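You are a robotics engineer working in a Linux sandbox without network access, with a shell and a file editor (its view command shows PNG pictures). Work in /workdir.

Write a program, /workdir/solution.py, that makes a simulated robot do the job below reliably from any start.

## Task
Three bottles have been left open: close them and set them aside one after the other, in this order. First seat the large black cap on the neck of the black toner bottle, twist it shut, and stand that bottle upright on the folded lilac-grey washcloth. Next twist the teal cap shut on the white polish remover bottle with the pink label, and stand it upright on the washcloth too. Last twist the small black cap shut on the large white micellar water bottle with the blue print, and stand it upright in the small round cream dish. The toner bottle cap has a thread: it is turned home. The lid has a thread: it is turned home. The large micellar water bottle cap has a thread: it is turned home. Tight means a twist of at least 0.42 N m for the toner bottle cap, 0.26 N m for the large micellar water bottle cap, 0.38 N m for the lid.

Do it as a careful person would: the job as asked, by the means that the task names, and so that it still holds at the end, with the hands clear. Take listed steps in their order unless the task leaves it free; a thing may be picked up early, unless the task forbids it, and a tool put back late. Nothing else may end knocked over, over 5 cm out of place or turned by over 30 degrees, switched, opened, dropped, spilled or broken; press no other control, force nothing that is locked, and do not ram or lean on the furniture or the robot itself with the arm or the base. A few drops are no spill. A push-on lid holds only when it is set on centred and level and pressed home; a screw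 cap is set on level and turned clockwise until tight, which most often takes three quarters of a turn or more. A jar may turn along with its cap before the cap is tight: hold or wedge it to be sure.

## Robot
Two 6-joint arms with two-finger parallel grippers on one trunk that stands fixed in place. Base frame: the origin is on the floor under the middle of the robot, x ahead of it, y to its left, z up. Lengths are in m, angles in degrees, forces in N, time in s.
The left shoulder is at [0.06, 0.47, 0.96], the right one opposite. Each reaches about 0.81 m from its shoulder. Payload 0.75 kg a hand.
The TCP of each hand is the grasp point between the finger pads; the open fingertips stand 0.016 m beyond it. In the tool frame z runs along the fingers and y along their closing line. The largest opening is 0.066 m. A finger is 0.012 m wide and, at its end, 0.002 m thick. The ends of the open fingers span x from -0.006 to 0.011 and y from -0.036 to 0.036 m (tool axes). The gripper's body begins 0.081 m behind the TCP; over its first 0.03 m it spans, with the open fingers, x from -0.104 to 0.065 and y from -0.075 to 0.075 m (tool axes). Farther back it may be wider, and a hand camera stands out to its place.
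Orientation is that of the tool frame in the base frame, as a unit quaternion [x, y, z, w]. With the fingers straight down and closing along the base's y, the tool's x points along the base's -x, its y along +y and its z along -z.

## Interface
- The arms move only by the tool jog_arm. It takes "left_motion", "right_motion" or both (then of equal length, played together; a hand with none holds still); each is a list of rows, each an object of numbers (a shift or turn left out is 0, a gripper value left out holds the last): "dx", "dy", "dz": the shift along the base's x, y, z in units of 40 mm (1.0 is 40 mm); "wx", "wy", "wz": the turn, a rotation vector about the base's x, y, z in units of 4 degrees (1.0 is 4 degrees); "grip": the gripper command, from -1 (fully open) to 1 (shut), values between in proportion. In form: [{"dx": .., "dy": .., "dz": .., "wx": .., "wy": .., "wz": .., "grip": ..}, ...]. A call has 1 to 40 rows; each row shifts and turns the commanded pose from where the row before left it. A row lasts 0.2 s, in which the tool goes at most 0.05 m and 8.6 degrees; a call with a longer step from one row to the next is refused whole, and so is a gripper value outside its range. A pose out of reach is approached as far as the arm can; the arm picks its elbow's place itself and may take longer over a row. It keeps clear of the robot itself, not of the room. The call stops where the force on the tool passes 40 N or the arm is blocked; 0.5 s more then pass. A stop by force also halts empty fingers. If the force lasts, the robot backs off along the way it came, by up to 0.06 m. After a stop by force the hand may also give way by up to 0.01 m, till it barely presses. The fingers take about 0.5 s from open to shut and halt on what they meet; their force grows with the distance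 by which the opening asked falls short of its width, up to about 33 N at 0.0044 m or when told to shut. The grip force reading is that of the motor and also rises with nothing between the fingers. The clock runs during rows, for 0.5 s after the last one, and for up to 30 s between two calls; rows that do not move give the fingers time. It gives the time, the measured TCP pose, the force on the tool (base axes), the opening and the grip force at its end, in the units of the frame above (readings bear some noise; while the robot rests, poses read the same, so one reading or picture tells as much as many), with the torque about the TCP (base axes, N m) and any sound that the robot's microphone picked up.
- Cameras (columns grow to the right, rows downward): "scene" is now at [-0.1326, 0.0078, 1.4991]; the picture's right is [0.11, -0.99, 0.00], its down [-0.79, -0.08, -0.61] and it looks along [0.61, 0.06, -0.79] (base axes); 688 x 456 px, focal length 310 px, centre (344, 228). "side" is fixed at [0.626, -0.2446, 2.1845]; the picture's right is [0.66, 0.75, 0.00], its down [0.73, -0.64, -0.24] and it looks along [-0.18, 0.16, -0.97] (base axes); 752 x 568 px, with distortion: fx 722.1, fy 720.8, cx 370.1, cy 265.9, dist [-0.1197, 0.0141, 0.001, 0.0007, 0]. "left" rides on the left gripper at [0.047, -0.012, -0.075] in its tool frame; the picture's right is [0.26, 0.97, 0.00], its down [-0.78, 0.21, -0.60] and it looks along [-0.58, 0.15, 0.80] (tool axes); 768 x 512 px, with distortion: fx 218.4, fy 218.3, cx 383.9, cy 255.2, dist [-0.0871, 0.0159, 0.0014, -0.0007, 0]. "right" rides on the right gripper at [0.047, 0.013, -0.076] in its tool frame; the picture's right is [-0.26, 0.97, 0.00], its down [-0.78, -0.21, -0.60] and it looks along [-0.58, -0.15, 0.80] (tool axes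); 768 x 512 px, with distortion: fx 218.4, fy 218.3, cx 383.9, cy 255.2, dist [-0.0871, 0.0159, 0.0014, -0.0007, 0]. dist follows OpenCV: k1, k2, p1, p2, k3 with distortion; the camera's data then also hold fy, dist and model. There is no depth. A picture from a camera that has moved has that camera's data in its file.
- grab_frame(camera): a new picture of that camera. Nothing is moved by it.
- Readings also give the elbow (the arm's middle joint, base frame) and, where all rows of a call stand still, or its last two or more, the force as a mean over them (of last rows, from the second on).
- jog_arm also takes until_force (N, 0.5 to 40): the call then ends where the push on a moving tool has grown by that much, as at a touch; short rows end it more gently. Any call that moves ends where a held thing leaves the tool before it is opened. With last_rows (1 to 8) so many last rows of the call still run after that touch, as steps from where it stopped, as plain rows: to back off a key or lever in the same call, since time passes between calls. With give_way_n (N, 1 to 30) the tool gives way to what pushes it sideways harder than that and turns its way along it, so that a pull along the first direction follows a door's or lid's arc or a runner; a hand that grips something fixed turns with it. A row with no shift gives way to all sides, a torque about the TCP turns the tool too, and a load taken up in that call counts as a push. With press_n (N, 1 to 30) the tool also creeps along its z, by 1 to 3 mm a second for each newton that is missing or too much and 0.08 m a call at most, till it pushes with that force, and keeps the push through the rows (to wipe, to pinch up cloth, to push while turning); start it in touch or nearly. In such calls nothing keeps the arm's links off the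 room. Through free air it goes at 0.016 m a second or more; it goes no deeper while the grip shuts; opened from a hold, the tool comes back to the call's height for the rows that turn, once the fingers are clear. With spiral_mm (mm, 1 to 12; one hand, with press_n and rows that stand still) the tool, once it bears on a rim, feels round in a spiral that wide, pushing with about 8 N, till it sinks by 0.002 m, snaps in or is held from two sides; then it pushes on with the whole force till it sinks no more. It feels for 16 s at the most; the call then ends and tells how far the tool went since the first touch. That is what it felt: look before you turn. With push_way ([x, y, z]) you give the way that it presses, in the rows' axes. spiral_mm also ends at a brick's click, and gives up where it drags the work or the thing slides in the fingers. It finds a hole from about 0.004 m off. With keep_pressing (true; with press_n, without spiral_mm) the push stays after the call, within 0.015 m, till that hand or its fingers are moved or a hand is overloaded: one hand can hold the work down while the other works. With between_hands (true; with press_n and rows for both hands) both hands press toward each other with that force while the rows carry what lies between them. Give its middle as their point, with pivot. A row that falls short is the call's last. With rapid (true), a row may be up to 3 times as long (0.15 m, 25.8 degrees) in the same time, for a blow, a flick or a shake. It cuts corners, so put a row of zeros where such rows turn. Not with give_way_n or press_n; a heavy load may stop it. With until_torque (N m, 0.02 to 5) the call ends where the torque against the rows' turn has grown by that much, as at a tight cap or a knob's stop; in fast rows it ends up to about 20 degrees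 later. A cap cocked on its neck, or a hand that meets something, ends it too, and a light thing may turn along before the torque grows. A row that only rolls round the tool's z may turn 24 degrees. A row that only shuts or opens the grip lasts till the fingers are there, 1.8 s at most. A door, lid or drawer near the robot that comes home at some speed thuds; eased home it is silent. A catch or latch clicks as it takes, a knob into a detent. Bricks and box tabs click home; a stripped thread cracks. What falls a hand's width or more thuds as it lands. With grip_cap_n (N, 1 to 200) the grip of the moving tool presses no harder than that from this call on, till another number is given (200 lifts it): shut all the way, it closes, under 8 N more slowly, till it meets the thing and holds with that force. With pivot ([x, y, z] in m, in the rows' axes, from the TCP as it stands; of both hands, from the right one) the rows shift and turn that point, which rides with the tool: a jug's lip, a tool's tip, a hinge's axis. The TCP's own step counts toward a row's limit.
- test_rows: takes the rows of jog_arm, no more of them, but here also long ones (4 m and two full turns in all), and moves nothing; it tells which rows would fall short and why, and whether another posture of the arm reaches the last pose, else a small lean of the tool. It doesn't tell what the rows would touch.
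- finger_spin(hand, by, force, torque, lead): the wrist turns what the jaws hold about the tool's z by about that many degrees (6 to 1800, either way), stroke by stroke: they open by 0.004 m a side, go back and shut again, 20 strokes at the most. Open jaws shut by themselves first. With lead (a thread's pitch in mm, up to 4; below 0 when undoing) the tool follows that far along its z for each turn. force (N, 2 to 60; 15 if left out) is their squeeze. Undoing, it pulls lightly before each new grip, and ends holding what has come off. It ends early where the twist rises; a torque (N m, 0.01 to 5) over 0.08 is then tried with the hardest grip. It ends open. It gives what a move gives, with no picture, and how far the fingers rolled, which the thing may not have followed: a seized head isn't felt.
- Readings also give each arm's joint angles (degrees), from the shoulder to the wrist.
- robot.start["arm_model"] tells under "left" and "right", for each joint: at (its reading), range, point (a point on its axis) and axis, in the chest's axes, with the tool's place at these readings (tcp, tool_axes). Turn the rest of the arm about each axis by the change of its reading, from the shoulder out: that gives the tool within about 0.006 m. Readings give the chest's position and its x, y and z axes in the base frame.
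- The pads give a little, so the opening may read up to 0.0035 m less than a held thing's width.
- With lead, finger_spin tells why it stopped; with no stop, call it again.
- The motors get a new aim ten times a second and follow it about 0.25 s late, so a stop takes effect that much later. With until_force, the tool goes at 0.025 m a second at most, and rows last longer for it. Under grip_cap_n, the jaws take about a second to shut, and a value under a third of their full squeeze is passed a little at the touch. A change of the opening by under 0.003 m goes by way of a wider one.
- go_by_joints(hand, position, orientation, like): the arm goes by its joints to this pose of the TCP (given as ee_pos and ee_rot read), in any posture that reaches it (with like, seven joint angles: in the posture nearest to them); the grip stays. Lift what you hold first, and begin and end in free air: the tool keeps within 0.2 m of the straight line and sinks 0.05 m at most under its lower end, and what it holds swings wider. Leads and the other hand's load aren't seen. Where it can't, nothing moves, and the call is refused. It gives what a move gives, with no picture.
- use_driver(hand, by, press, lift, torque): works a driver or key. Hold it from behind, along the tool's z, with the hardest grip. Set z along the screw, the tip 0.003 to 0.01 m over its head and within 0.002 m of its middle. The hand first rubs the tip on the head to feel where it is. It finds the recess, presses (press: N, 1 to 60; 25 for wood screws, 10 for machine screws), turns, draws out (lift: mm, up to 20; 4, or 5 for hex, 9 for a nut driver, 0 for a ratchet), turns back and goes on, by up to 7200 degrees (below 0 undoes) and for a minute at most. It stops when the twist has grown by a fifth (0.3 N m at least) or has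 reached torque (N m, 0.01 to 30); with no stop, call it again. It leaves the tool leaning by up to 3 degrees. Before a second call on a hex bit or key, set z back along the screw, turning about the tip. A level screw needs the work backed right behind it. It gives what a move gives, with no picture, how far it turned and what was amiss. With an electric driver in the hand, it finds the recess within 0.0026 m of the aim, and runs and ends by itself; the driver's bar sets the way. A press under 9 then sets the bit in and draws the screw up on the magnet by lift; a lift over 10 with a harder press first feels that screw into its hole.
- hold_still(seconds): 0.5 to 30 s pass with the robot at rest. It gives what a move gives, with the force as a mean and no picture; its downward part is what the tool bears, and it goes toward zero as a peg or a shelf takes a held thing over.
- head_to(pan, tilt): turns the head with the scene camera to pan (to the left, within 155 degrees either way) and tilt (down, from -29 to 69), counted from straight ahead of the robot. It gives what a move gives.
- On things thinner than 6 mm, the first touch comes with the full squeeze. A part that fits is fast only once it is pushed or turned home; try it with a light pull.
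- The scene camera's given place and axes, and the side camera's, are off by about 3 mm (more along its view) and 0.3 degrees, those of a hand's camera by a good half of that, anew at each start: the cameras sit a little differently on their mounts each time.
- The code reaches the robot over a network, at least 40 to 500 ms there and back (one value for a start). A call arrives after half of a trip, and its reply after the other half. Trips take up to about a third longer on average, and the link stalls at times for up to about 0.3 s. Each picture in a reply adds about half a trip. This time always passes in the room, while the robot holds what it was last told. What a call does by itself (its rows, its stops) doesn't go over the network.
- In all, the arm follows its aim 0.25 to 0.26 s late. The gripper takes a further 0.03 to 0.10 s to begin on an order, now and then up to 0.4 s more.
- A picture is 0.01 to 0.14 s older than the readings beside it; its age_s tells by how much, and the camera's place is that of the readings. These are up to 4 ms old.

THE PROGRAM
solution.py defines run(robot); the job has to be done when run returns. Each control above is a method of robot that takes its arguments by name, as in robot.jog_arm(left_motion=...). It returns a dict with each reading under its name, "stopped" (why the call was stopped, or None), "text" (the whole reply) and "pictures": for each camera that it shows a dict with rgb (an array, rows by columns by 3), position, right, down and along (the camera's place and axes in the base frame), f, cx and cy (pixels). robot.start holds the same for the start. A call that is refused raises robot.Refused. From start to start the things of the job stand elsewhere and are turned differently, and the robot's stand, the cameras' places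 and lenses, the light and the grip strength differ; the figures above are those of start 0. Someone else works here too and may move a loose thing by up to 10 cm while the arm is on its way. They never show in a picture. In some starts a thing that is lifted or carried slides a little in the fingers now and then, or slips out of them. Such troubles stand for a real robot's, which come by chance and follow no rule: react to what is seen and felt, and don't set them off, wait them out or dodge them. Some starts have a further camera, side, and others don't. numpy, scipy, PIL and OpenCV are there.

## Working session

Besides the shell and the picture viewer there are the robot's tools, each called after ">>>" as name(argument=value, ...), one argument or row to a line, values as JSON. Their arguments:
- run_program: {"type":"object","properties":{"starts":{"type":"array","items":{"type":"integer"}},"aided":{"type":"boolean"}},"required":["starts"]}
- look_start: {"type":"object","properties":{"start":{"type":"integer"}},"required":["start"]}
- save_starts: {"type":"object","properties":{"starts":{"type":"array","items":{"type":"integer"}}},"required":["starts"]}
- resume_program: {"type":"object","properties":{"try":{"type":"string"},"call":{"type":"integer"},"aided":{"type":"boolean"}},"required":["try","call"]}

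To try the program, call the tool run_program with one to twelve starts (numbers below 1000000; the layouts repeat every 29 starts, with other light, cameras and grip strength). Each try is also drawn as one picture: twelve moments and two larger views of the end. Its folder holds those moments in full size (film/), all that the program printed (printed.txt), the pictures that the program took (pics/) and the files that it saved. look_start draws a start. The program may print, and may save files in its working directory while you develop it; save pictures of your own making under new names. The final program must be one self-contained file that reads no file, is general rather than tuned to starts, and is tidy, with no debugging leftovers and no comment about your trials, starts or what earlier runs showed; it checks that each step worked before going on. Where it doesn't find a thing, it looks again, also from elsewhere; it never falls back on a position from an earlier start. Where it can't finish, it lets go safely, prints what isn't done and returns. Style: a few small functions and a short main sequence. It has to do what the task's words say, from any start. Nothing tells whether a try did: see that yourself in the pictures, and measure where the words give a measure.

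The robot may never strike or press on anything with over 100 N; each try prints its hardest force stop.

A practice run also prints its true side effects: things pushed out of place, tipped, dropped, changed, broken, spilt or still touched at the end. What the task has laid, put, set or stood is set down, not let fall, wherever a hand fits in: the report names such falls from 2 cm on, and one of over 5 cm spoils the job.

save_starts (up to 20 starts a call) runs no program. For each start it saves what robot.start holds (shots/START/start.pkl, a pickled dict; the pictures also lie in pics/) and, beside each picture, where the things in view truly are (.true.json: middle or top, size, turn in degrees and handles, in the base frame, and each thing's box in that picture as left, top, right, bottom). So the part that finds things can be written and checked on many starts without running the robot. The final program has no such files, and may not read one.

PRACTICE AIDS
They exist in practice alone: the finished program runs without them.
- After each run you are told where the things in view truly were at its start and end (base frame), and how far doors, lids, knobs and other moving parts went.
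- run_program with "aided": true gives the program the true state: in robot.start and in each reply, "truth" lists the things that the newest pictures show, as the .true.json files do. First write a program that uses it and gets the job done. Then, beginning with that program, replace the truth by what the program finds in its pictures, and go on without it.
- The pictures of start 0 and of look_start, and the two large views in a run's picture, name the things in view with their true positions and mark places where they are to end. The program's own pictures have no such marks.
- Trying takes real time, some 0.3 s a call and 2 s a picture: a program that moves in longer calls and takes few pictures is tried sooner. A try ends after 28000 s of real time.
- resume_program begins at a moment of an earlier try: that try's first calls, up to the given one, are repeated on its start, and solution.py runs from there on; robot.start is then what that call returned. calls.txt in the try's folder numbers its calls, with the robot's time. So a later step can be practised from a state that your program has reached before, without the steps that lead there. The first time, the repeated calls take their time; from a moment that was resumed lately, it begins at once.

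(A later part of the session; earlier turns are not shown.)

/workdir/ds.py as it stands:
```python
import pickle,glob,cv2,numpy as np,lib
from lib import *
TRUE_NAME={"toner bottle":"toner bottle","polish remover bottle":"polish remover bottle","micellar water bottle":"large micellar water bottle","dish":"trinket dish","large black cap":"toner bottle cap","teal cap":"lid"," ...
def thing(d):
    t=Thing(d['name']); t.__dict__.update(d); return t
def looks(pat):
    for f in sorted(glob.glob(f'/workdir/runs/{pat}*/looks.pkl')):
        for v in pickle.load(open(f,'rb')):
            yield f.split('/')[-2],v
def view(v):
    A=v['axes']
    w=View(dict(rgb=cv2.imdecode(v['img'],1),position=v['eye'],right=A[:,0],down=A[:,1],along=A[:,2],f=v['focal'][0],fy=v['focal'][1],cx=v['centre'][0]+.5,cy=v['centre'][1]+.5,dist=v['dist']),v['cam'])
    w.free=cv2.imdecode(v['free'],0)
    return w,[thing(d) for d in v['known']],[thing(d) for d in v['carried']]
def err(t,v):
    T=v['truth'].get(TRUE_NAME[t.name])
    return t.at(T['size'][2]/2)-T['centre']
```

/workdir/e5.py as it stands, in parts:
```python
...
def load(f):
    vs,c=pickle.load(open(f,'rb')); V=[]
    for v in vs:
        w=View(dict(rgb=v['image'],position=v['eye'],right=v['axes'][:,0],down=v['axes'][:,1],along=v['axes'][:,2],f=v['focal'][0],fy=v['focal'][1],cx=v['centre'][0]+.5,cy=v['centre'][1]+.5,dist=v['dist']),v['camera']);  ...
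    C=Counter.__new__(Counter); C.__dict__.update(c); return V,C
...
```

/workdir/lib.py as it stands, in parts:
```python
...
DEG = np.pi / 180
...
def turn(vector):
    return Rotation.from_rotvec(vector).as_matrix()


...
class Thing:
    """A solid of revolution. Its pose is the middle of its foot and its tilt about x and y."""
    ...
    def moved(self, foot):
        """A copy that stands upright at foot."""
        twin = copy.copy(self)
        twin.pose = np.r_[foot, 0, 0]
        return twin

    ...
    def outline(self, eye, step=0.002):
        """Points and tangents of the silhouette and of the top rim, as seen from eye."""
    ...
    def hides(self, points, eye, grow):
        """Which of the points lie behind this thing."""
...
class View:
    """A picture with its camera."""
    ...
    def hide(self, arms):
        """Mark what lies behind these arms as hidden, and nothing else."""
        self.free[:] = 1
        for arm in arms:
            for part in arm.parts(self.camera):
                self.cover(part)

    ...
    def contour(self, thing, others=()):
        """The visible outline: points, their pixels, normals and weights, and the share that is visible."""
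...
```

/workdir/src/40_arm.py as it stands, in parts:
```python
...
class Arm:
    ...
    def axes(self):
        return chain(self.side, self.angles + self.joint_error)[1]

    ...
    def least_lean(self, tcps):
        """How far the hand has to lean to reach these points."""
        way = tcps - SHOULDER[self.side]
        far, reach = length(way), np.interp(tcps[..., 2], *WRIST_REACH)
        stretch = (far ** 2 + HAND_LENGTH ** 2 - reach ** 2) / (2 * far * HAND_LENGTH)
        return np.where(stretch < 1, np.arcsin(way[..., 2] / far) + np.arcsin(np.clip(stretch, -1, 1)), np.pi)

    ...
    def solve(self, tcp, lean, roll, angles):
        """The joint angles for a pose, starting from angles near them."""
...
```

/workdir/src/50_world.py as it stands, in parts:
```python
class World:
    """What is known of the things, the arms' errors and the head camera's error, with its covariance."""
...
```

```bash
cd /workdir && cat src/60_plan.py src/70_steps.py
```

```text
def room(points, things):
    """How near each set of points comes to the things."""
    return np.min([thing.distance(points).min(-1) for thing in things] + [np.full(points.shape[:-2], AMPLE_ROOM)], 0)


def along(corners, count):
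    return np.concatenate([np.linspace(a, b, count) for a, b in zip(corners, corners[1:])])


def top_grip(arm, thing, others, held_lean=None):
    """The room that the best grip from above leaves, with its lean and roll."""
    way = arm.way_in(thing)
    least = arm.least_lean(way[1])
    options = [(0, roll) for roll in sorted(np.arange(-150, 151, 15) * DEG, key=abs) if least < 0]
    options += [(lean, 0) for lean in np.array([12, 24, 36]) * DEG if lean > least]
    best = (-1, 0, 0)
    for lean, roll in (option for option in options if held_lean in (None, option[0])):
        left = room(arm.swept(along(way, 3), lean, roll, FULL_OPENING), others).min()
        if left > best[0] + 0.001 + 0.02 * (lean - best[1]):
            best = (left, lean, roll)
        if left >= AMPLE_ROOM:
            break
    return best


def side_room(arm, bottle, others):
    """The room that the grip from the side leaves. It shrinks to none as the arm gets stretched."""
    way = arm.way_in(bottle)
    slack = (FULL_REACH - length(way[-1] - SHOULDER[arm.side])) / (FULL_REACH - EASY_REACH)
    return min(slack * AMPLE_ROOM, room(arm.swept(along(way, 5), SIDE_LEAN, 0, FULL_OPENING), others).min())


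def best_place(world, thing, room_at):
    """Where a thing should stand: where it does if there is enough room, else the roomiest place near it."""
    best = room_at(thing) if thing in world.known else -1, thing.foot
    if best[0] > ENOUGH_ROOM:
        return thing.foot
    for place in sorted(world.counter.places(0.01, thing.radius + 0.015), key=lambda place: length(place - thing.foot)):
        moved = thing.moved(place)
        left = min(room(moved.rings(), world.besides(thing)), world.cloth.distance(place) - thing.radius - 0.01)
        if left > best[0] + 0.001:
            left = min(left, room_at(moved))
        if left > best[0] + 0.001:
            best = left, place
        if left >= AMPLE_ROOM:
            break
    if best[0] < 0:
        raise Trouble(f"there is no room for the {thing.name}")
    return best[1]


def pick_place(world, cap, bottle):
    """Where the cap can be picked up with the fingers straight down, once its bottle has made way."""
    if top_grip(world.right, cap, world.besides(cap, bottle), 0)[0] > 0:
        return cap.foot
    return best_place(world, cap, lambda moved: top_grip(world.right, moved, world.besides(cap), 0)[0])


def work_place(world, bottle, cap=None):
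    """Where the left hand can hold the bottle, and the right one can fetch its cap and twist it on."""
    right, others = world.right, world.besides(bottle, cap)
    lean = top_grip(right, bottle, world.besides(bottle))[1]

    def room_at(moved):
        top = moved.at(moved.mouth + 0.02)
        if cap and right.least_lean(top + cap.grip_height * Z) > 0:
            return -1
        rooms = [side_room(world.left, moved, others)]
        if cap:
            rooms.append(room(np.r_[ring(0.04, 20) + top - 0.03 * Z, ring(0.08, 40) + top + 0.03 * Z], others))
            rooms.append(top_grip(right, cap, others + [moved], 0)[0])
        if moved is not bottle:
            rooms.append(top_grip(right, moved, world.besides(bottle), lean)[0])
        return min(rooms)

    return best_place(world, bottle, room_at)


def free_place(world, arm):
    """Where the hand can set down what it holds."""
    world.carried()
    if arm is world.left:
        return best_place(world, arm.busy_with, lambda moved: side_room(arm, moved, world.known))
    return best_place(world, arm.busy_with, lambda moved: top_grip(arm, moved, world.known, arm.lean)[0])


def route(world, arm, goal, roll):
    """The corners of a way for the held thing to over goal: low, short, above the counter and clear of the things."""
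    world.carried()
    thing, best = arm.busy_with, (np.inf, None)
    for lift in (lift for lift in LIFTS if COUNTER_HEIGHT + lift > thing.foot[2] - 0.03):
        for via in [(thing.foot + goal) / 2, *world.counter.places(0.03, 0)]:
            corners = np.array([[*point[:2], COUNTER_HEIGHT + lift] for point in (thing.foot, via, goal)])
            shifts = along(corners, 12) - thing.foot
            cost = length(np.diff(corners, axis=0)).sum() + 4 * lift - 2 * min(world.counter.margin(thing.foot + shifts).min(), 0.03)
            if cost < best[0]:
                hand = arm.swept(arm.tcp + shifts, arm.lean, np.linspace(arm.roll, roll, len(shifts)), arm.opening)
                rooms = np.minimum(room(hand, world.known), room(thing.rings() + shifts[:, None], world.known))
                cost += 1000 * ((AMPLE_ROOM - rooms) ** 2).sum()
                if cost < best[0] and rooms.min() > 0:
                    best = cost, corners
    if best[1] is None:
        raise Trouble(f"there is no free way for the {thing.name}")
    return best[1]
def get_ready(world):
    """Clear the head's view, turn the left hand sideways, and find the counter."""
    world.robot.head_to(pan=-5, tilt=50)
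    world.right.park()
    if not world.left.lean:
        world.left.move([0.33, 0.4, 1.1], roll=0, step=0.04)
        world.left.turn_sideways(PARKED["left"])
    view = world.picture("scene")
    world.counter = Counter(view)
    world.find([view], PLAIN_TO_SEE)


def survey(world):
    """Look over the counter, and search afresh for each thing that is not where it was."""
    views = [world.picture("scene")]
    seen, world.cloth = world.update(views[0]), Cloth(views[0], world.counter)
    for viewpoints in VIEWPOINTS:
        for *place, roll in viewpoints:
            world.right.move(world.counter.corner + world.counter.axes @ [*place, 0.25], 0, roll * DEG, step=0.04)
            views.append(world.picture("right"))
            seen |= world.update(views[-1])
        world.known = [thing for thing in world.known if thing in seen]
        world.find(views, 0)
        seen |= set(world.known)
        if not world.missing():
            return
    raise Trouble("not found: " + ", ".join(thing.name for thing in world.missing()))


def take(world, arm, thing, lean=SIDE_LEAN, roll=0):
    """Bring the open hand to the thing, watching it on the way, and grip it."""
    arm.busy_with = thing
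    for stage in range(len(arm.way_in(thing)) - 1):
        arm.move(arm.way_in(thing)[stage], lean, roll)
        world.confirm(thing, arm.side, "right", "scene")
        if not arm.located:
            raise Trouble(f"the {arm.side} hand's camera does not tell where that hand is")
    arm.settle(arm.way_in(thing)[-2])
    world.confirm(thing, arm.side, "right", "scene")
    arm.settle(arm.way_in(thing)[-1])
    arm.grip(2 * thing.radius + 0.006, 2 * thing.radius, 0)
    arm.check_grip()
    arm.relax()


def pick_up(world, thing):
    """Grip the thing from above with the right hand, whose fingers centre it."""
    left, lean, roll = top_grip(world.right, thing, world.besides(thing))
    if left < 0:
        raise Trouble(f"there is no room to grip the {thing.name}")
    take(world, world.right, thing, lean, roll)
    across = world.right.axes[:, 1]
    thing.pose[:3] += across * (across @ (world.right.tcp - thing.at(thing.grip_height)))
    world.attach(world.right, thing)


def let_go(arm):
    """Open the hand and draw it back."""
    arm.relax()
    arm.grip(arm.opening + 0.005, arm.opening + 0.011, FULL_OPENING)
    for point in arm.way_out(arm.tcp):
        arm.move(point)
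    arm.busy_with = None


def carry(world, arm, goal):
    """Carry the held thing to just above goal, and watch on the way how it sits in the fingers."""
    thing = arm.busy_with
    roll = top_grip(arm, thing.moved(goal), world.known, arm.lean)[2] if arm is world.right else 0
    corners = np.c_[route(world, arm, goal, roll), np.linspace(arm.roll, roll, 3)]
    for start, end in zip(corners[[0, 0, 0, 1]], corners[[0, 0, 1, 2]]):
        for *foot, rolled in np.linspace(start, end, int(length((end - start)[:3]) / 0.12) + 2)[1:]:
            if length(foot - thing.foot) > 0.005:
                arm.move(arm.tcp + foot - thing.foot, roll=rolled, step=0.012)
                arm.check_grip()
                world.inspect(thing)


def set_down(world, arm, place):
    """Lower the held thing on to a place until it bears there, and let go."""
    thing = arm.busy_with
    tcp = arm.tcp + place - thing.foot
    arm.settle([*tcp[:2], arm.tcp[2]], 0.003)
    arm.settle(tcp + 0.006 * Z, 0.0025)
    arm.press()
    world.carried()
    world.note(thing, [*thing.foot[:2], place[2]])
    let_go(arm)


def bring(world, thing, place):
    """Move a thing with the right hand, unless it stands at the place already."""
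    if length(place - thing.foot) > 0:
        pick_up(world, thing)
        carry(world, world.right, place)
        set_down(world, world.right, place)
        world.confirm(thing, "right", "scene")


def fetch_cap(world, bottle, cap):
    """Pick up the cap and hold it high beside the neck, where the camera sees both."""
    right = world.right
    pick_up(world, cap)
    right.move([*right.tcp[:2], TRAVEL_HEIGHT])
    beside = bottle.foot - 0.03 * right.outward(bottle.foot)
    right.move([*beside[:2], TRAVEL_HEIGHT], roll=FIRST_ROLL)
    right.check_grip()
    world.confirm(bottle, "right", "scene")


def way_to_neck(world, bottle, cap):
    """The way from the held cap's edge to the bottle's mouth. It points up once the cap is over the neck."""
    world.carried()
    return bottle.at(bottle.mouth) - cap.foot


def feel_for_neck(world, bottle, cap):
    """Press the cap down; if it stays on the rim, slide it about until it sinks. Tells whether it sits on the thread."""
    for _ in range(2):
        world.right.press(way_to_neck(world, bottle, cap))
    if way_to_neck(world, bottle, cap)[2] < 0.004:
        world.right.press(spiral_mm=4.5)
    world.right.press()
    *aside, depth = way_to_neck(world, bottle, cap)
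    return 0.006 < depth < HOME_DEPTH + 0.002 and length(aside) < 0.012


def seat(world, bottle, cap):
    """Set the cap on the neck of the held bottle."""
    right = world.right
    for _ in range(4):
        world.note(bottle, bottle.foot, [0.002, 0.002, 0.0005, DEG, DEG], bottle.axis)
        right.move(right.tcp + way_to_neck(world, bottle, cap) + 0.022 * Z - 0.025 * right.axes[:, 0], step=0.008)
        world.confirm(bottle, "right", "left")
        right.move(right.tcp + way_to_neck(world, bottle, cap) + 0.018 * Z, step=0.008)
        if not world.inspect(cap) or cap.axis[2] < np.cos(6 * DEG):
            raise Trouble(f"the {cap.name} has slipped")
        right.settle(right.tcp + way_to_neck(world, bottle, cap) + 0.005 * Z)
        if feel_for_neck(world, bottle, cap):
            return
        right.move(right.tcp + (way_to_neck(world, bottle, cap)[2] + 0.022) * Z, step=0.008)
    raise Trouble(f"the {cap.name} did not go over the neck")


def tighten(arm, cap, twist):
    """Turn the cap clockwise until it takes the twist. If it jams early or never takes it, turn it off again."""
    first, reached = arm.roll, 0
    arm.spin(ROLL_LIMIT - first, press_n=LIGHT_PUSH, until_torque=0.15)
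    if arm.roll - first > np.pi:
        for _ in range(min(12, int((ROLL_LIMIT - arm.roll) / (4 * DEG)))):
            arm.spin(4 * DEG)
            reached = max(reached, arm.twist - WRIST_FRICTION)
            if reached > twist + TWIST_MARGIN:
                break
    if reached < twist:
        arm.spin(-ROLL_LIMIT - arm.roll)
        raise Trouble(f"the {cap.name} did not screw home")


def close(world, bottle, cap, twist):
    """Close the bottle. The left hand keeps hold of it."""
    fetch_cap(world, bottle, cap)
    take(world, world.left, bottle)
    seat(world, bottle, cap)
    tighten(world.right, cap, twist)
    world.join(bottle, cap)
    let_go(world.right)


def stand(world, bottle, spot):
    """Stand the closed bottle, which the left hand holds, at its spot."""
    place = world.destination(spot)
    world.attach(world.left, bottle)
    carry(world, world.left, place)
    if spot == "dish":
        world.confirm(world.things[spot], "scene", "right")
    else:
        world.cloth = Cloth(world.picture("scene"), world.counter)
    if length(world.destination(spot) - place) > 0.02:
        raise Trouble(f"the place for the {bottle.name} has moved")
    set_down(world, world.left, world.destination(spot))


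def work_on(world, bottle, cap, twist, spot):
    """Close one bottle, if it is still open, and set it aside."""
    bottle, cap = world.things[bottle], world.things.get(cap)
    if cap:
        bring(world, cap, pick_place(world, cap, bottle))
    bring(world, bottle, work_place(world, bottle, cap))
    if cap:
        close(world, bottle, cap, twist)
    world.right.park()
    if not cap:
        take(world, world.left, bottle)
    stand(world, bottle, spot)


def put_away(world, arm):
    """Set down on the counter what the hand carries. If that is gone, or stands already, just let go."""
    thing = arm.busy_with
    if thing in world.riding and arm.opening > 0.01 and arm.squeeze > FIRM_GRIP:
        world.inspect(thing)
        if thing.foot[2] > COUNTER_HEIGHT + 0.003:
            place = free_place(world, arm)
            if length((place - thing.foot)[:2]) > 0.01:
                carry(world, arm, place)
            return set_down(world, arm, place)
    if thing in world.riding:
        world.forget(thing)
    let_go(arm)


def free_hands(world):
    """Empty the hands and park them."""
    if world.left.busy_with and world.right.busy_with in world.riding:
        world.right.move(world.right.way_out(world.right.tcp)[0], step=0.008)
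    for arm in (world.left, world.right):
        if arm.busy_with:
            put_away(world, arm)
        arm.park()


def is_done(world, bottle, cap, twist, spot):
    return cap not in world.things and length(world.things[bottle].foot - world.destination(spot)) < 0.03


def next_round(world, steps):
    """Take stock, leave in steps what is still to do, and do the first of them."""
    if not world.counter:
        get_ready(world)
    free_hands(world)
    survey(world)
    steps[:] = [step for step in JOB if not is_done(world, *step)]
    if steps:
        work_on(world, *steps[0])


def attempt(action, world, *more):
    try:
        action(world, *more)
    except (Trouble, world.robot.Refused) as trouble:
        print("Trouble:", trouble)


def run(robot):
    world, steps = World(robot), list(JOB)
    for _ in range(ROUNDS):
        if steps:
            attempt(next_round, world, steps)
    attempt(free_hands, world)
    for bottle, cap, *_ in steps:
        print(f"Not done: the {bottle} is", "not closed" if cap in world.things else "closed, but was not seen at its place")
```

```bash
cd /workdir && cat e5.py; echo ------; cat mock.py; echo ------; cat dev/debug.py; echo -----; cat r.py; cat sub.py; ls runs | tail -5; ls runs/027* | head -30
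```

```text
import sys,glob,pickle,re,numpy as np,cv2
from lib import *
np.set_printoptions(precision=2,suppress=True,linewidth=200)
def load(f):
    vs,c=pickle.load(open(f,'rb')); V=[]
    for v in vs:
        w=View(dict(rgb=v['image'],position=v['eye'],right=v['axes'][:,0],down=v['axes'][:,1],along=v['axes'][:,2],f=v['focal'][0],fy=v['focal'][1],cx=v['centre'][0]+.5,cy=v['centre'][1]+.5,dist=v['dist']),v['camera']); w.free=v['free']; V.append(w)
    C=Counter.__new__(Counter); C.__dict__.update(c); return V,C
if __name__=='__main__':
  for d in sorted(glob.glob('runs/02[67]*')):
    fs=sorted(glob.glob(d+'/views_*'))
    V,C=load(fs[0]); o=[]
    for name in ('micellar water bottle','polish remover bottle'):
        m=re.search(f'SEARCH {name} 4 \\S+ \\[([^\\]]*)\\]',open(d+'/log.txt').read())
        if not m: continue
        foot=np.array(m[1].split(),float)
        for sp in (STANDING,[.004,.004,.002,1.5*DEG,1.5*DEG]):
            t=Thing(name).moved(foot); sizes=np.sqrt([v.contour(t)[3].sum() for v in V])+1e-9
            ms=[fit(v,Thing(name).moved(foot),sp) for v in V]; o+=[name[:3],np.array(ms),round(np.average(ms,weights=sizes),2)]
    print(d[5:],*o)
------
# kinematic mock: python3 mock.py first last [perturb seed]
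import sys,json,glob,pickle,time,numpy as np,lib
from lib import *
from ds import TRUE_NAME
np.set_printoptions(precision=3,suppress=True)
class R:
    class Refused(Exception): pass
    def head_to(s,**k): pass
EV=[]; TRUE={}; ST={}
def truth(s):
    T={}
    for f in glob.glob(f'shots/{s}/pics/*.true.json'):
        d=json.load(open(f)); d=d if isinstance(d,list) else d.get('things',d)
        for t in d: T[t['name']]=t
    return T
def follow(a,path):
    w=ST['w']; prev=a.angles
    for q in path:
        for qq in np.linspace(prev,q,3)[1:]:
            a.angles=qq.copy(); w.carried()
            pts=np.vstack([filled(p)[::3] for p in hand_parts(a.side,a.opening)])@a.axes.T+a.tcp
            mates=[x.busy_with for x in w.arms.values()]
            for t in w.known:
                d=t.distance(pts).min() if t is not a.busy_with and not (t.closed and t in mates) else 1
                if a.busy_with in w.riding and t not in mates and not(t.name=='dish' and length((t.foot-a.busy_with.foot)[:2])<.01): d=min(d,t.distance(a.busy_with.rings()).min())
                if d<ST['min'][0]: ST['min']=(round(float(d),3),a.side,t.name[:3],sys._getframe(2).f_code.co_name)
        prev=q
    a.command=a.angles; ST['calls']+=1
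def grip(a,*o): a.opening=o[-1] if o[-1]>0 else 2*a.busy_with.radius-.002; a.squeeze=33; ST['calls']+=1
def press(a,**k): a.move(a.tcp-Z*(0.015 if sys._getframe(1).f_code.co_name=='seat' else 0.008))
def side(a,tcp): a.lean=SIDE_LEAN; a.angles=a.solve(tcp,a.lean,0,np.array([0, 0.3, 2, 0, -0.4, 0]))
def spin(a,angle,**k): a.angles[5]+=min(angle,250*DEG); a.twist=.7
Arm.sink=lambda a:a.move(a.tcp-Z*(0.017 if sys._getframe(1).f_code.co_name=='seat' else a.busy_with.foot[2]-sys._getframe(1).f_locals['place'][2]))
Arm.follow=follow; Arm.grip=grip; Arm.press=press; Arm.turn_sideways=side; Arm.spin=spin
World.picture=lambda w,c:None
World.update=lambda w,v:set(w.known)
World.inspect=lambda w,t,*a:bool(w.carried())
def find(w,v,l):
    ST['w']=w
    for t in w.missing(): w.note(t,TRUE[t.name])
World.find=find
_wi=World.__init__
def wi(w,r): _wi(w,r); ST['w']=w
World.__init__=wi
def ci(c,v): c.corner=ST['corner']; c.axes=turn(-45*DEG*Z)
Counter.__init__=ci
lib.find_cloth=lambda v,c:(ST['cloth'],np.array([.76,.65,0]))
_bring=lib.bring
def bring(w,t,p):
    if length(p-t.foot)>0: EV.append(f'{t.name[:3]}>{length(p-t.foot)*1e3:.0f}(L{top_grip(w.right,t,w.besides(t))[1]/DEG:.0f})')
    _bring(w,t,p)
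lib.bring=bring
_route=lib.route
def route(w,a,*k):
    r=_route(w,a,*k); m=w.counter.margin(along(r,10)).min(); EV.append(f'{a.side[0]}^{(r[0,2]-.82)*1e3:.0f}'+(f'!{m*1e3:.0f}' if m<.015 else '')); return r
lib.route=route
lib.print=lambda *a:EV.append('['+' '.join(map(str,a))+']') if not EV or EV[-1]!='['+' '.join(map(str,a))+']' else 0
for s in range(int(sys.argv[1]),int(sys.argv[2])+1):
    T=truth(s); r=R(); r.start=pickle.load(open(f'shots/{s}/start.pkl','rb')); EV.clear()
    try: TRUE.update({k:np.array([*T[v]['centre'][:2],.82]) for k,v in TRUE_NAME.items()})
    except KeyError as e: print(s,'no truth',e); continue
    ST.update(corner=TRUE['large black cap']+[-.06,-.002,0],cloth=np.array([*T['washcloth']['centre'][:2],.829]),min=(1,),calls=0)
    if len(sys.argv)>3:
        rng=np.random.default_rng(s+100*int(sys.argv[3])); c=Counter(None)
        while 1:
            k=rng.choice(list(TRUE)); a=rng.uniform(0,6.28); d=rng.uniform(.04,.1)*np.array([np.cos(a),np.sin(a),0]); p=TRUE[k]+d
            if c.margin(p)>Thing(k).radius and all(length(p-q)>Thing(k).radius+Thing(j).radius+.015 for j,q in TRUE.items() if j!=k) and length(p-ST['cloth'])>.14+Thing(k).radius: break
        TRUE[k]=p; EV.append(f'<{k[:3]}{d[:2]}>')
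    t0=time.time(); lib.run(r); print(s,f'{time.time()-t0:.0f}s',ST['min'],*EV,flush=True)
------


# ---- development only ----
import pickle, functools, traceback
np.set_printoptions(precision=4, suppress=True, linewidth=220)
TRUE_NAME={"toner bottle":"toner bottle","polish remover bottle":"polish remover bottle","micellar water bottle":"large micellar water bottle","dish":"trinket dish","large black cap":"toner bottle cap","teal cap":"lid","small black cap":"large micellar water bottle cap"}
EXTRA=False; VIEWS=[]; TRUTH={}; LOG=[]; NCALL=[0]; LOGF=open('log.txt','w',buffering=1)
def say(*a): print(*a,file=LOGF)
def mm(v): return (np.asarray(v)*1e3).round(1)
class Spy:
    def __init__(s,robot): s.r=robot; s.start=robot.start; s.Refused=robot.Refused; s.take(robot.start)
    def take(s,r):
        for t in r.get('truth',[]):
            o=TRUTH.get(t['name']); TRUTH[t['name']]=dict(t,n=NCALL[0])
            if 'left_ee_pos' in r: s.hands=[np.array(r[h+'_ee_pos']) for h in ('left','right')]
            if o and 'centre' in t and length(np.subtract(t['centre'],o['centre']))>0.005 and min(length(h-t['centre']) for h in s.hands)>0.1: say(f'#{NCALL[0]} MOVED',t['name'],o['centre'],f"(#{o['n']})",t['centre'],t.get('tilt'))
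    def __getattr__(s,name):
        def call(**k):
            r=getattr(s.r,name)(**k); NCALL[0]+=1; s.take(r)
            if name=='grab_frame': return r
            h=k.get('hand') or ('left' if 'left_motion' in k else 'right')
            opts=' '.join(f"{a[0].upper()}{len(b)}{'g' if 'grip' in b[0] else ''}" if 'motion' in a else f'{a}={b}' for a,b in k.items() if a not in('hand','position','orientation','like'))
            extra=[l for l in r['text'].split('\n') if l.split(':')[0] not in s.start and 'joints allow' not in l and 'mean force' not in l and 'stops so far' not in l]
            say(f"#{NCALL[0]} {r['t']:.0f}s {name if name!='jog_arm' else ''}{opts} p",r[h+'_ee_pos'],'F',r[h+'_ft_force'],'T',r[h+'_torque'],'o',r[h+'_opening'],r[h+'_finger_force'],'q',r[h+'_joint angles'][4:],*extra,*(['STOP',r['stopped']] if r['stopped'] else []))
            return r
        return call
def error_of(t):
    T=TRUTH.get(TRUE_NAME[t.name])
    if not T: return ''
    return f"err{mm(t.at(T['size'][2]/2)-T['centre'])} yaw {T['yaw']:.0f} tilt {T['tilt']} z{T['foot_top_z']}"+('' if T['n']>=NCALL[0] else f" (at #{T['n']})")
def draw(view,things,tag=''):
    im=(view.image*(.75+.25*view.free[...,None])).astype(np.uint8); im=cv2.resize(im,None,fx=2,fy=2,interpolation=cv2.INTER_CUBIC)
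    for t in things:
        for u in view.contour(t,things)[1]:
            cv2.circle(im,tuple(np.round((u*2+.5)*16).astype(int).tolist()),8,(0,255,0),-1,cv2.LINE_AA,4)
    cv2.imwrite(f'fit_{NCALL[0]:03d}_{view.camera}{tag}.jpg',im[:,:,::-1],[1,80])
_update=World.update
def update(self,view,*a,**k):
    arm=self.arms.get(view.camera); p0=arm.tcp if arm else view.eye; R0=view.axes
    r=_update(self,view,*a,**k); self.last_view=view; m=self.matches
    say(f'#{NCALL[0]} LOOK',view.camera,'shift',mm((arm.tcp if arm else view.eye)-p0),Rotation.from_matrix(view.axes@R0.T).as_rotvec(degrees=True).round(1),' '.join(f'{t.name[:3]}={v:.2f}' for t,v in m.items()),*(((arm.joint_error/DEG).round(1),mm(arm.mount_error)) if arm else ()))
    draw(view,self.known+self.carried())
    record(self,view)
    return r
def record(self,view):
    VIEWS.append(dict(n=NCALL[0],cam=view.camera,eye=view.eye,axes=view.axes,focal=view.focal,centre=view.centre,dist=view.dist,img=cv2.imencode('.png',view.image.astype(np.uint8),[16,1])[1],free=cv2.imencode('.png',view.free)[1],known=copy.deepcopy(self.known),carried=copy.deepcopy(self.carried()),truth=dict(TRUTH),tcp={k:(a.tcp,a.axes,a.opening) for k,a in self.arms.items()}))
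World.update=update
_inspect=World.inspect
def inspect(self,thing,*a):
    ok=_inspect(self,thing,*a); arm,f,ax=self.riding[thing]; o=self.known+self.carried()
    say('  HELD',thing.name,ok,f'{self.last_view.match(thing,o):.2f}',mm(f),ax.round(3),'foot',thing.foot,error_of(thing)); draw(self.last_view,o)
    if arm is self.left and EXTRA:
        v=self.picture('left'); record(self,v); draw(v,o)
    return ok
World.inspect=inspect
_follow=Arm.follow
def follow(self,path,touching=False):
    q0=self.angles.copy(); c0=self.command.copy(); _follow(self,path)
    LOG.append((NCALL[0],self.side,q0,c0,np.array(path),self.angles.copy(),touching,self.opening))
    say('     miss',mm(self.tcp-chain(self.side,path[-1]+self.joint_error)[0]),((self.angles-path[-1])/DEG).round(2))
Arm.follow=follow
_search=search
def search(views,counter,thing,others):
    r=_search(views,counter,thing,others); say('  SEARCH',thing.name,len(views),round(r[0],3),r[1],error_of(thing.moved(r[1])))
    if len(views)>1: pickle.dump(([{k:(v.astype(np.uint8) if k=='image' else v) for k,v in w.__dict__.items() if k!='directions'} for w in views],counter.__dict__),open(f'views_{NCALL[0]:03d}.pkl','wb'))
    return r
LOST=[]
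def save_world(w):
    d=dict(state=w.state,cov=w.covariance,arms={k:{x:(y.name if isinstance(y,Thing) else y) for x,y in a.__dict__.items() if x not in('robot','other','joint_error')} for k,a in w.arms.items()},things={k:{x:y for x,y in t.__dict__.items() if x!='pose'} for k,t in w.things.items()},known=[t.name for t in w.known],riding={t.name:(r[0].side,*r[1:]) for t,r in w.riding.items()},counter=w.counter.__dict__,cloth=w.cloth and w.cloth.__dict__)
    pickle.dump(d,open(f'world_{NCALL[0]:03d}.pkl','wb'))
def load_world(robot,path):
    d=pickle.load(open(path,'rb')); w=World(robot); w.state[:]=d['state']; w.covariance=d['cov']
    w.things={k:w.things[k] for k in d['things']}
    for k,v in d['things'].items(): w.things[k].__dict__.update(v)
    for k,v in d['arms'].items(): w.arms[k].__dict__.update(v); w.arms[k].busy_with=w.things.get(v['busy_with'])
    w.known=[w.things[k] for k in d['known']]; w.riding={w.things[k]:(w.arms[r[0]],*r[1:]) for k,r in d['riding'].items()}
    w.counter=Counter.__new__(Counter); w.counter.__dict__.update(d['counter']); w.cloth=Cloth.__new__(Cloth); w.cloth.__dict__.update(d['cloth'] or {})
    return w
def traced(f):
    @functools.wraps(f)
    def g(*a,**k):
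        ts=[x for x in a if isinstance(x,Thing)] or [x.busy_with for x in a if isinstance(x,Arm) and x.busy_with]
        say(f'>> {f.__name__} #{NCALL[0]}',*[t.name for t in ts])
        if f.__name__ in ('seat','stand','work_on','free_hands'): save_world(a[0])
        try: r=f(*a,**k)
        except Trouble as e:
            say(f'!! {f.__name__} #{NCALL[0]}',e)
            if f.__name__=='survey':
                LOST.append(1)
                if len(LOST)>1: raise RuntimeError('lost')
            raise
        say(f'<< {f.__name__} #{NCALL[0]}','' if r is None else str(r).replace('\n',''),*[f'| {t.name[:3]} {t.foot} {error_of(t)}' for t in ts])
        return r
    return g
for _n in 'survey take let_go set_down carry bring fetch_cap seat tighten stand work_place route find_cloth free_hands put_away work_on feel_for_neck close pick_place free_place'.split():
    if _n in globals(): globals()[_n]=traced(globals()[_n])
_run=run
def run(robot):
    try: _run(Spy(robot))
    except Exception: say(traceback.format_exc()); print('CRASH',traceback.format_exc()[-150:])
    pickle.dump([dict(v,known=[t.__dict__ for t in v['known']],carried=[t.__dict__ for t in v['carried']]) for v in VIEWS],open('looks.pkl','wb'))
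    pickle.dump(LOG,open('moves.pkl','wb'))
-----
# compact report of runs: python3 r.py RUN
import sys,glob,re,os
for d in sorted(glob.glob(f'runs/{sys.argv[1]}*')):
    L=open(d+'/log.txt').read().split('\n'); out=[]; cur=None; tw=[]; seat=''
    for l in L:
        if l.startswith('>> feel_for_neck'): cur='f'; seat+=' '
        if l.startswith('<< feel_for_neck'): cur=None; seat+='+' if ' True' in l else '-'
        if cur=='f' and 'spiral_mm' in l: seat+='S'
        if l.startswith('>> tighten'): cur='t'; tw=[]
        m=re.search(r'T \[[^,]*, [^,]*, ([^\]]*)\] o \S+ (\S+) q \[[^,]*, [^,]*, ([^\]]*)\]',l)
        if cur=='t' and m: tw.append(tuple(map(float,m.groups())))
        if cur=='t' and l[:10] in('<< tighten','!! tighten'):
            cur=None; out.append(f"[{seat.strip()}] {tw[0][2]:.0f}>{tw[-1][2]:.0f} n{len(tw)} T{max(t[0] for t in tw):.2f} g{tw[-1][1]:.0f}"); seat=''
    print(os.path.basename(d),' | '.join(out),seat)
    p=open(d+'/printed.txt').read().strip() if os.path.exists(d+'/printed.txt') else ''
    for l in L:
        if l.startswith('!! work_on') or l.startswith('!! survey') or l.startswith('!! free_h') or 'MOVED' in l or 'heard' in l or ('STOP' in l and 'torque grew' not in l and 'spiral' not in l) or ('HELD' in l and 'False' in l): print('    ',re.sub(r' p \[.* q \[[^]]*\]','',re.sub(' +',' ',l))[:170])
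    if 'Not done' in p or 'CRASH' in p: print('    ',p[-300:])
def sub(p,*pairs):
    import glob
    p=glob.glob(f'/workdir/src/{p}*')[0] if '/' not in p else '/workdir/'+p
    s=open(p).read()
    for a,b in pairs:
        assert s.count(a)==1,(p,s.count(a),a); s=s.replace(a,b)
    open(p,'w').write(s)
027_start20
027_start21
027_start22
027_start23
027_start24
runs/027_start13:
calls.txt
film
film.png
first.pkl
fit_008_scene.jpg
fit_010_right.jpg
fit_012_right.jpg
fit_014_right.jpg
fit_016_right.jpg
fit_018_right.jpg
fit_022_right.jpg
fit_028_right.jpg
fit_030_left.jpg
fit_032_left.jpg
fit_034_left.jpg
fit_040_left.jpg
fit_046_right.jpg
fit_048_right.jpg
fit_064_scene.jpg
fit_066_scene.jpg
fit_068_scene.jpg
fit_070_scene.jpg
fit_072_scene.jpg
fit_074_scene.jpg
fit_089_scene.jpg
fit_091_right.jpg
fit_093_right.jpg
fit_095_right.jpg
fit_097_right.jpg
```

```bash
cd /workdir && cat > e6.py <<'EOF'
import sys,json,glob,pickle,numpy as np
from lib import *
from ds import TRUE_NAME
np.set_printoptions(precision=2,suppress=True,linewidth=200)
def truth(s):
    T={}
    for f in glob.glob(f'shots/{s}/pics/*.true.json'):
        d=json.load(open(f)); d=d if isinstance(d,list) else d.get('things',d)
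        for t in d: T[t['name']]=t
    return T
class R: pass
L=[]
AX=turn(-45*DEG*Z)
for s in range(29):
    T=truth(s); r=R(); r.start=pickle.load(open(f'shots/{s}/start.pkl','rb'))
    try: P={k:np.array([*T[v]['centre'][:2],.82]) for k,v in TRUE_NAME.items()}
    except KeyError as e: print(s,e); continue
    corner=P['large black cap']+[-.06,-.002,0]
    L.append((s,r,P,corner,np.array([*T['washcloth']['centre'][:2],.829])))
if __name__=='__main__':
    for k in TRUE_NAME:
        F=np.array([((P[k]-c)@AX)[:2] for s,r,P,c,cl in L]); print(k,F.min(0)*1e3,F.mean(0)*1e3,F.max(0)*1e3)
    C=np.array([c for s,r,P,c,cl in L]); print(C.min(0),C.max(0))
EOF
python3 e6.py
```

```text
toner bottle [100.41  20.51] [133.96  37.94] [177.48  55.15]
polish remover bottle [159.1   65.76] [216.72 114.45] [305.47 145.66]
micellar water bottle [270.82  26.16] [324.59  51.45] [378.3   94.75]
dish [ 41.72 190.21] [ 76.37 207.3 ] [115.26 222.74]
large black cap [41.01 43.84] [41.01 43.84] [41.01 43.84]
teal cap [ 40.31 103.24] [ 40.87 103.68] [ 41.72 103.94]
small black cap [101.12 113.84] [101.12 113.84] [101.12 113.84]
[ 0.21 -0.15  0.82] [ 0.32 -0.01  0.82]
```

```bash
cd /workdir && cat > e7.py <<'EOF'
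from e6 import *
def views(vp,h=0.25):
    out=[]
    for s,r,P,c,cl in L:
        if not hasattr(r,'w'):
            r.w=World(r); r.v=View(r.start['pictures']['right'],'right'); a=r.w.right
            r.off=((r.v.eye-a.tcp)@a.axes,a.axes.T@r.v.axes); r.q=a.angles.copy()
            r.T=[Thing(k).moved(p) for k,p in P.items()]
        a=r.w.right; v=r.v; tcp=c+AX@[*vp[:2],h]
        a.angles=a.solve(tcp,0,vp[2]*DEG,r.q); v.eye=a.tcp+a.axes@r.off[0]; v.axes=a.axes@r.off[1]; v.hide([a])
        row=[]
        for t in r.T:
            pts,_=t.outline(v.eye); full=(~t.hides(pts,v.eye,-.0003)).mean(); k=v.contour(t,r.T); row+=[(k[4]/full,k[3].sum())]
        out.append((max(0,a.least_lean(tcp))/DEG,row))
    return np.array([o[0] for o in out]),np.array([o[1] for o in out])
if __name__=='__main__':
    print(list(TRUE_NAME))
    for vp in eval(sys.argv[1]):
        lean,S=views(vp,*eval(sys.argv[2] if len(sys.argv)>2 else '()')); print(vp,f'lean {lean.mean():.0f} {lean.max():.0f}','mean',S[...,0].mean(0),'min',S[...,0].min(0),'size',S[...,1].mean(0).round())
EOF
python3 e7.py "[(.08,.11,-10),(.19,.11,-20),(.3,.11,-30),(.3,.06,60),(.17,.2,-20),(.05,.2,-90)]+[(x,y,r) for x in (.08,.19,.26,.32) for y in (.04,.07) for r in (-50,-20,10,40)]"
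```

```text
['toner bottle', 'polish remover bottle', 'micellar water bottle', 'dish', 'large black cap', 'teal cap', 'small black cap']
(0.08, 0.11, -10) lean 11 27 mean [0.57 0.99 0.46 1.   0.69 1.   1.  ] min [0.   0.81 0.   1.   0.   1.   1.  ] size [105. 147. 112. 216.  88.  77.  74.]
(0.19, 0.11, -20) lean 11 26 mean [0.61 0.99 0.75 0.7  0.6  0.97 1.  ] min [0.   0.9  0.   0.09 0.   0.62 0.91] size [112. 133. 165. 155.  79.  70.  74.]
(0.3, 0.11, -30) lean 17 33 mean [0.34 0.94 0.58 0.74 0.11 0.83 0.88] min [0.   0.58 0.   0.29 0.   0.   0.  ] size [ 81. 137. 113. 189.  14.  62.  65.]
(0.3, 0.06, 60) lean 6 22 mean [0.06 0.72 1.   0.   0.   0.   0.  ] min [0.   0.   0.96 0.   0.   0.   0.  ] size [ 12.  96. 180.   0.   0.   0.   0.]
(0.17, 0.2, -20) lean 34 49 mean [0.   0.01 0.   0.58 0.   0.   0.  ] min [0. 0. 0. 0. 0. 0. 0.] size [  0.   1.   0. 174.   0.   0.   0.]
(0.05, 0.2, -90) lean 35 52 mean [0.06 0.   0.   0.94 0.6  0.94 0.83] min [0.   0.   0.   0.7  0.   0.52 0.  ] size [ 15.   0.   0. 240.  84.  80.  70.]
(0.08, 0.04, -50) lean 1 10 mean [0.99 0.96 0.16 0.75 1.   1.   0.93] min [0.8  0.65 0.   0.56 0.93 1.   0.29] size [174. 144.  38. 144. 100.  58.  57.]
(0.08, 0.04, -20) lean 1 10 mean [1.   0.92 0.92 0.97 1.   1.   0.94] min [1.   0.56 0.29 0.8  1.   1.   0.43] size [181. 117. 213. 172. 105.  58.  54.]
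(0.08, 0.04, 10) lean 1 10 mean [0.99 0.55 0.96 0.98 1.   1.   0.99] min [0.82 0.   0.44 0.73 1.   1.   0.7 ] size [179.  59. 168. 176. 109.  61.  56.]
(0.08, 0.04, 40) lean 1 10 mean [0.92 0.86 0.09 0.44 1.   1.   1.  ] min [0.6  0.27 0.   0.01 1.   1.   1.  ] size [158.  89.  11.  85. 112.  65.  58.]
(0.08, 0.07, -50) lean 4 18 mean [0.95 0.88 0.05 0.91 1.   1.   0.99] min [0.22 0.34 0.   0.77 0.93 1.   0.58] size [154. 132.  11. 184. 109.  62.  64.]
(0.08, 0.07, -20) lean 4 18 mean [0.98 0.98 0.76 1.   1.   1.   0.99] min [0.57 0.82 0.   0.92 1.   1.   0.57] size [174. 134. 183. 189. 115.  64.  62.]
(0.08, 0.07, 10) lean 4 18 mean [1.   0.77 0.98 0.97 1.   1.   1.  ] min [1.   0.38 0.81 0.76 1.   1.   0.98] size [184.  89. 186. 185. 117.  66.  61.]
(0.08, 0.07, 40) lean 4 18 mean [0.96 0.74 0.17 0.77 1.   1.   1.  ] min [0.64 0.02 0.   0.52 1.   1.   1.  ] size [173.  80.  24. 157. 117.  69.  61.]
(0.19, 0.04, -50) lean 1 9 mean [0.82 0.98 0.97 1.   0.09 0.61 0.93] min [0.52 0.79 0.42 0.91 0.   0.   0.68] size [134. 115. 201. 165.   7.  28.  50.]
(0.19, 0.04, -20) lean 1 9 mean [0.92 0.96 1.   0.65 0.86 0.35 0.66] min [0.65 0.54 0.92 0.26 0.16 0.   0.39] size [159. 109. 190. 114.  92.  19.  38.]
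(0.19, 0.04, 10) lean 1 9 mean [1.   0.97 0.65 0.3  0.92 0.98 0.88] min [1.   0.71 0.4  0.   0.48 0.59 0.31] size [179. 111. 100.  65. 120.  65.  57.]
(0.19, 0.04, 40) lean 1 9 mean [0.99 0.88 0.83 0.97 0.5  0.98 0.94] min [0.86 0.54 0.22 0.7  0.07 0.66 0.48] size [168.  99. 125. 260.  66.  82.  69.]
(0.19, 0.07, -50) lean 4 16 mean [0.86 1.   0.82 0.99 0.42 0.28 0.99] min [0.58 1.   0.   0.84 0.   0.   0.72] size [146. 124. 171. 174.  40.  14.  56.]
(0.19, 0.07, -20) lean 4 16 mean [0.99 0.99 1.   0.55 0.81 0.93 0.93] min [0.72 0.83 1.   0.   0.18 0.1  0.66] size [180. 121. 203. 102.  99.  55.  58.]
(0.19, 0.07, 10) lean 4 16 mean [0.94 0.99 0.94 0.59 0.75 0.99 0.96] min [0.31 0.78 0.51 0.   0.   0.71 0.59] size [162. 118. 167. 138. 101.  74.  67.]
(0.19, 0.07, 40) lean 4 16 mean [0.93 0.99 0.57 1.   0.23 0.83 0.99] min [0.34 0.93 0.13 0.96 0.   0.   0.74] size [149. 117.  82. 273.  30.  71.  76.]
(0.26, 0.04, -50) lean 2 13 mean [0.39 0.95 1.   0.81 0.08 0.   0.27] min [0.13 0.54 1.   0.49 0.   0.   0.  ] size [ 58. 106. 190. 131.   7.   0.  12.]
(0.26, 0.04, -20) lean 2 13 mean [0.99 0.82 1.   0.05 0.57 0.66 0.7 ] min [0.82 0.36 1.   0.   0.   0.   0.  ] size [203.  94. 184.   9.  64.  37.  40.]
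(0.26, 0.04, 10) lean 2 13 mean [0.81 0.83 0.93 0.9  0.2  0.73 0.96] min [0.06 0.51 0.57 0.46 0.   0.   0.56] size [166.  98. 159. 230.  27.  55.  72.]
(0.26, 0.04, 40) lean 2 13 mean [0.42 0.96 0.99 0.66 0.   0.   0.79] min [0.   0.75 0.76 0.29 0.   0.   0.  ] size [ 74. 126. 168. 202.   0.   0.  68.]
(0.26, 0.07, -50) lean 6 21 mean [0.72 0.92 0.98 0.53 0.29 0.1  0.13] min [0.34 0.57 0.54 0.   0.   0.   0.  ] size [137. 110. 188.  89.  27.   6.   7.]
(0.26, 0.07, -20) lean 6 21 mean [0.92 0.9  0.99 0.26 0.44 0.87 0.96] min [0.19 0.57 0.78 0.   0.   0.   0.47] size [196. 110. 192.  58.  54.  55.  62.]
(0.26, 0.07, 10) lean 6 21 mean [0.44 0.97 1.   0.98 0.01 0.61 0.9 ] min [0.  0.7 0.9 0.7 0.  0.  0. ] size [ 83. 125. 185. 265.   1.  48.  73.]
(0.26, 0.07, 40) lean 6 21 mean [0.24 0.95 0.91 0.54 0.   0.   0.37] min [0.   0.49 0.54 0.   0.   0.   0.  ] size [ 38. 125. 157. 161.   0.   0.  31.]
(0.32, 0.04, -50) lean 4 19 mean [0.44 0.64 1.   0.17 0.22 0.02 0.03] min [0.13 0.   0.99 0.   0.   0.   0.  ] size [ 81.  72. 185.  26.  19.   1.   2.]
(0.32, 0.04, -20) lean 4 19 mean [0.88 0.64 1.   0.39 0.34 0.68 0.88] min [0.13 0.   0.99 0.   0.   0.14 0.33] size [206.  79. 186.  89.  44.  45.  54.]
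(0.32, 0.04, 10) lean 4 19 mean [0.18 0.94 1.   0.85 0.   0.04 0.68] min [0.   0.41 1.   0.48 0.   0.   0.  ] size [ 39. 132. 184. 254.   0.   3.  54.]
(0.32, 0.04, 40) lean 4 19 mean [0.01 0.74 1.   0.05 0.   0.   0.  ] min [0.   0.   0.99 0.   0.   0.   0.  ] size [  4. 105. 181.  17.   0.   0.   0.]
(0.32, 0.07, -50) lean 10 26 mean [0.71 0.58 1.   0.04 0.22 0.28 0.26] min [0.39 0.08 1.   0.   0.   0.   0.  ] size [152.  70. 186.   6.  23.  17.  14.]
(0.32, 0.07, -20) lean 10 26 mean [0.54 0.92 0.97 0.69 0.11 0.75 0.87] min [0.   0.47 0.58 0.16 0.   0.   0.  ] size [130. 126. 184. 172.  15.  55.  60.]
(0.32, 0.07, 10) lean 10 26 mean [0.02 0.87 0.97 0.66 0.   0.   0.23] min [0.   0.   0.49 0.12 0.   0.   0.  ] size [  5. 125. 183. 200.   0.   0.  20.]
(0.32, 0.07, 40) lean 10 26 mean [0.   0.65 1.   0.01 0.   0.   0.  ] min [0.  0.  0.9 0.  0.  0.  0. ] size [  0.  88. 184.   4.   0.   0.   0.]
```

```bash
cd /workdir && for d in runs/027_start1[5-9] runs/027_start2[134]; do echo $d; awk '/^>> survey/{s=""} /LOOK/{s=s "\n" $0} /^<< survey/{last=s} END{print last}' $d/log.txt | sed -E 's/shift \[[^]]*\] \[[^]]*\]//; s/\[.*//' | tr '\n' ';' ; echo; done
```

```text
runs/027_start15
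;#292 LOOK scene  dis=0.63 ton=0.76 pol=0.73 mic=0.67;#294 LOOK right  dis=0.79 ton=0.62 pol=0.63 mic=0.76 ;#296 LOOK right  dis=0.89 ton=0.53 pol=0.71 mic=0.64 ;#298 LOOK right  dis=0.71 ton=0.75 ;
runs/027_start16
;#289 LOOK scene  dis=0.64 ton=0.78 pol=0.67 mic=0.75;#291 LOOK right  dis=0.91 ton=0.77 pol=0.71 mic=0.77 ;#293 LOOK right  dis=0.88 ton=0.72 pol=0.75 mic=0.69 ;#295 LOOK right  dis=0.87 mic=0.82 ;
runs/027_start17
;#290 LOOK scene  dis=0.67 ton=0.78 pol=0.71 mic=0.76;#292 LOOK right  dis=0.85 ton=0.75 pol=0.73 mic=0.76 ;#294 LOOK right  dis=0.93 ton=0.74 pol=0.79 mic=0.70 ;#296 LOOK right  dis=0.85 ;
runs/027_start18
;#192 LOOK scene  dis=0.68 sma=0.86 mic=0.61 ton=0.78 pol=0.58;#194 LOOK right  dis=0.97 sma=0.90 mic=0.81 ton=0.78 pol=0.76 ;#196 LOOK right  dis=0.88 sma=0.97 mic=0.72 ton=0.74 pol=0.74 ;#198 LOOK right  dis=0.79 sma=0.97 mic=0.72 ton=0.81 ;
runs/027_start19
;#316 LOOK scene  dis=0.64 ton=0.76 pol=0.59 mic=0.74;#318 LOOK right  dis=0.85 ton=0.65 pol=0.62 mic=0.80 ;#320 LOOK right  dis=0.87 ton=0.48 pol=0.60 mic=0.57 ;#322 LOOK right  dis=0.83 ton=0.69 ;
runs/027_start21
;#285 LOOK scene  dis=0.61 ton=0.74 pol=0.63 mic=0.72;#287 LOOK right  dis=0.87 ton=0.80 pol=0.69 mic=0.78 ;#289 LOOK right  dis=0.85 ton=0.73 pol=0.70 ;#291 LOOK right  dis=0.87 ton=0.78 ;
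runs/027_start23
;#267 LOOK scene  dis=0.60 ton=0.76 pol=0.68 mic=0.74;#269 LOOK right  dis=0.88 ton=0.77 pol=0.73 mic=0.77 ;#271 LOOK right  dis=0.86 ton=0.75 pol=0.75 ;#273 LOOK right  dis=0.82 ton=0.87 ;
runs/027_start24
;#314 LOOK scene  dis=0.79 ton=0.77 pol=0.66 mic=0.68;#316 LOOK right  dis=0.87 ton=0.78 pol=0.68 mic=0.77 ;#318 LOOK right  dis=0.79 ton=0.77 pol=0.76 ;#320 LOOK right  dis=0.86 ;
```

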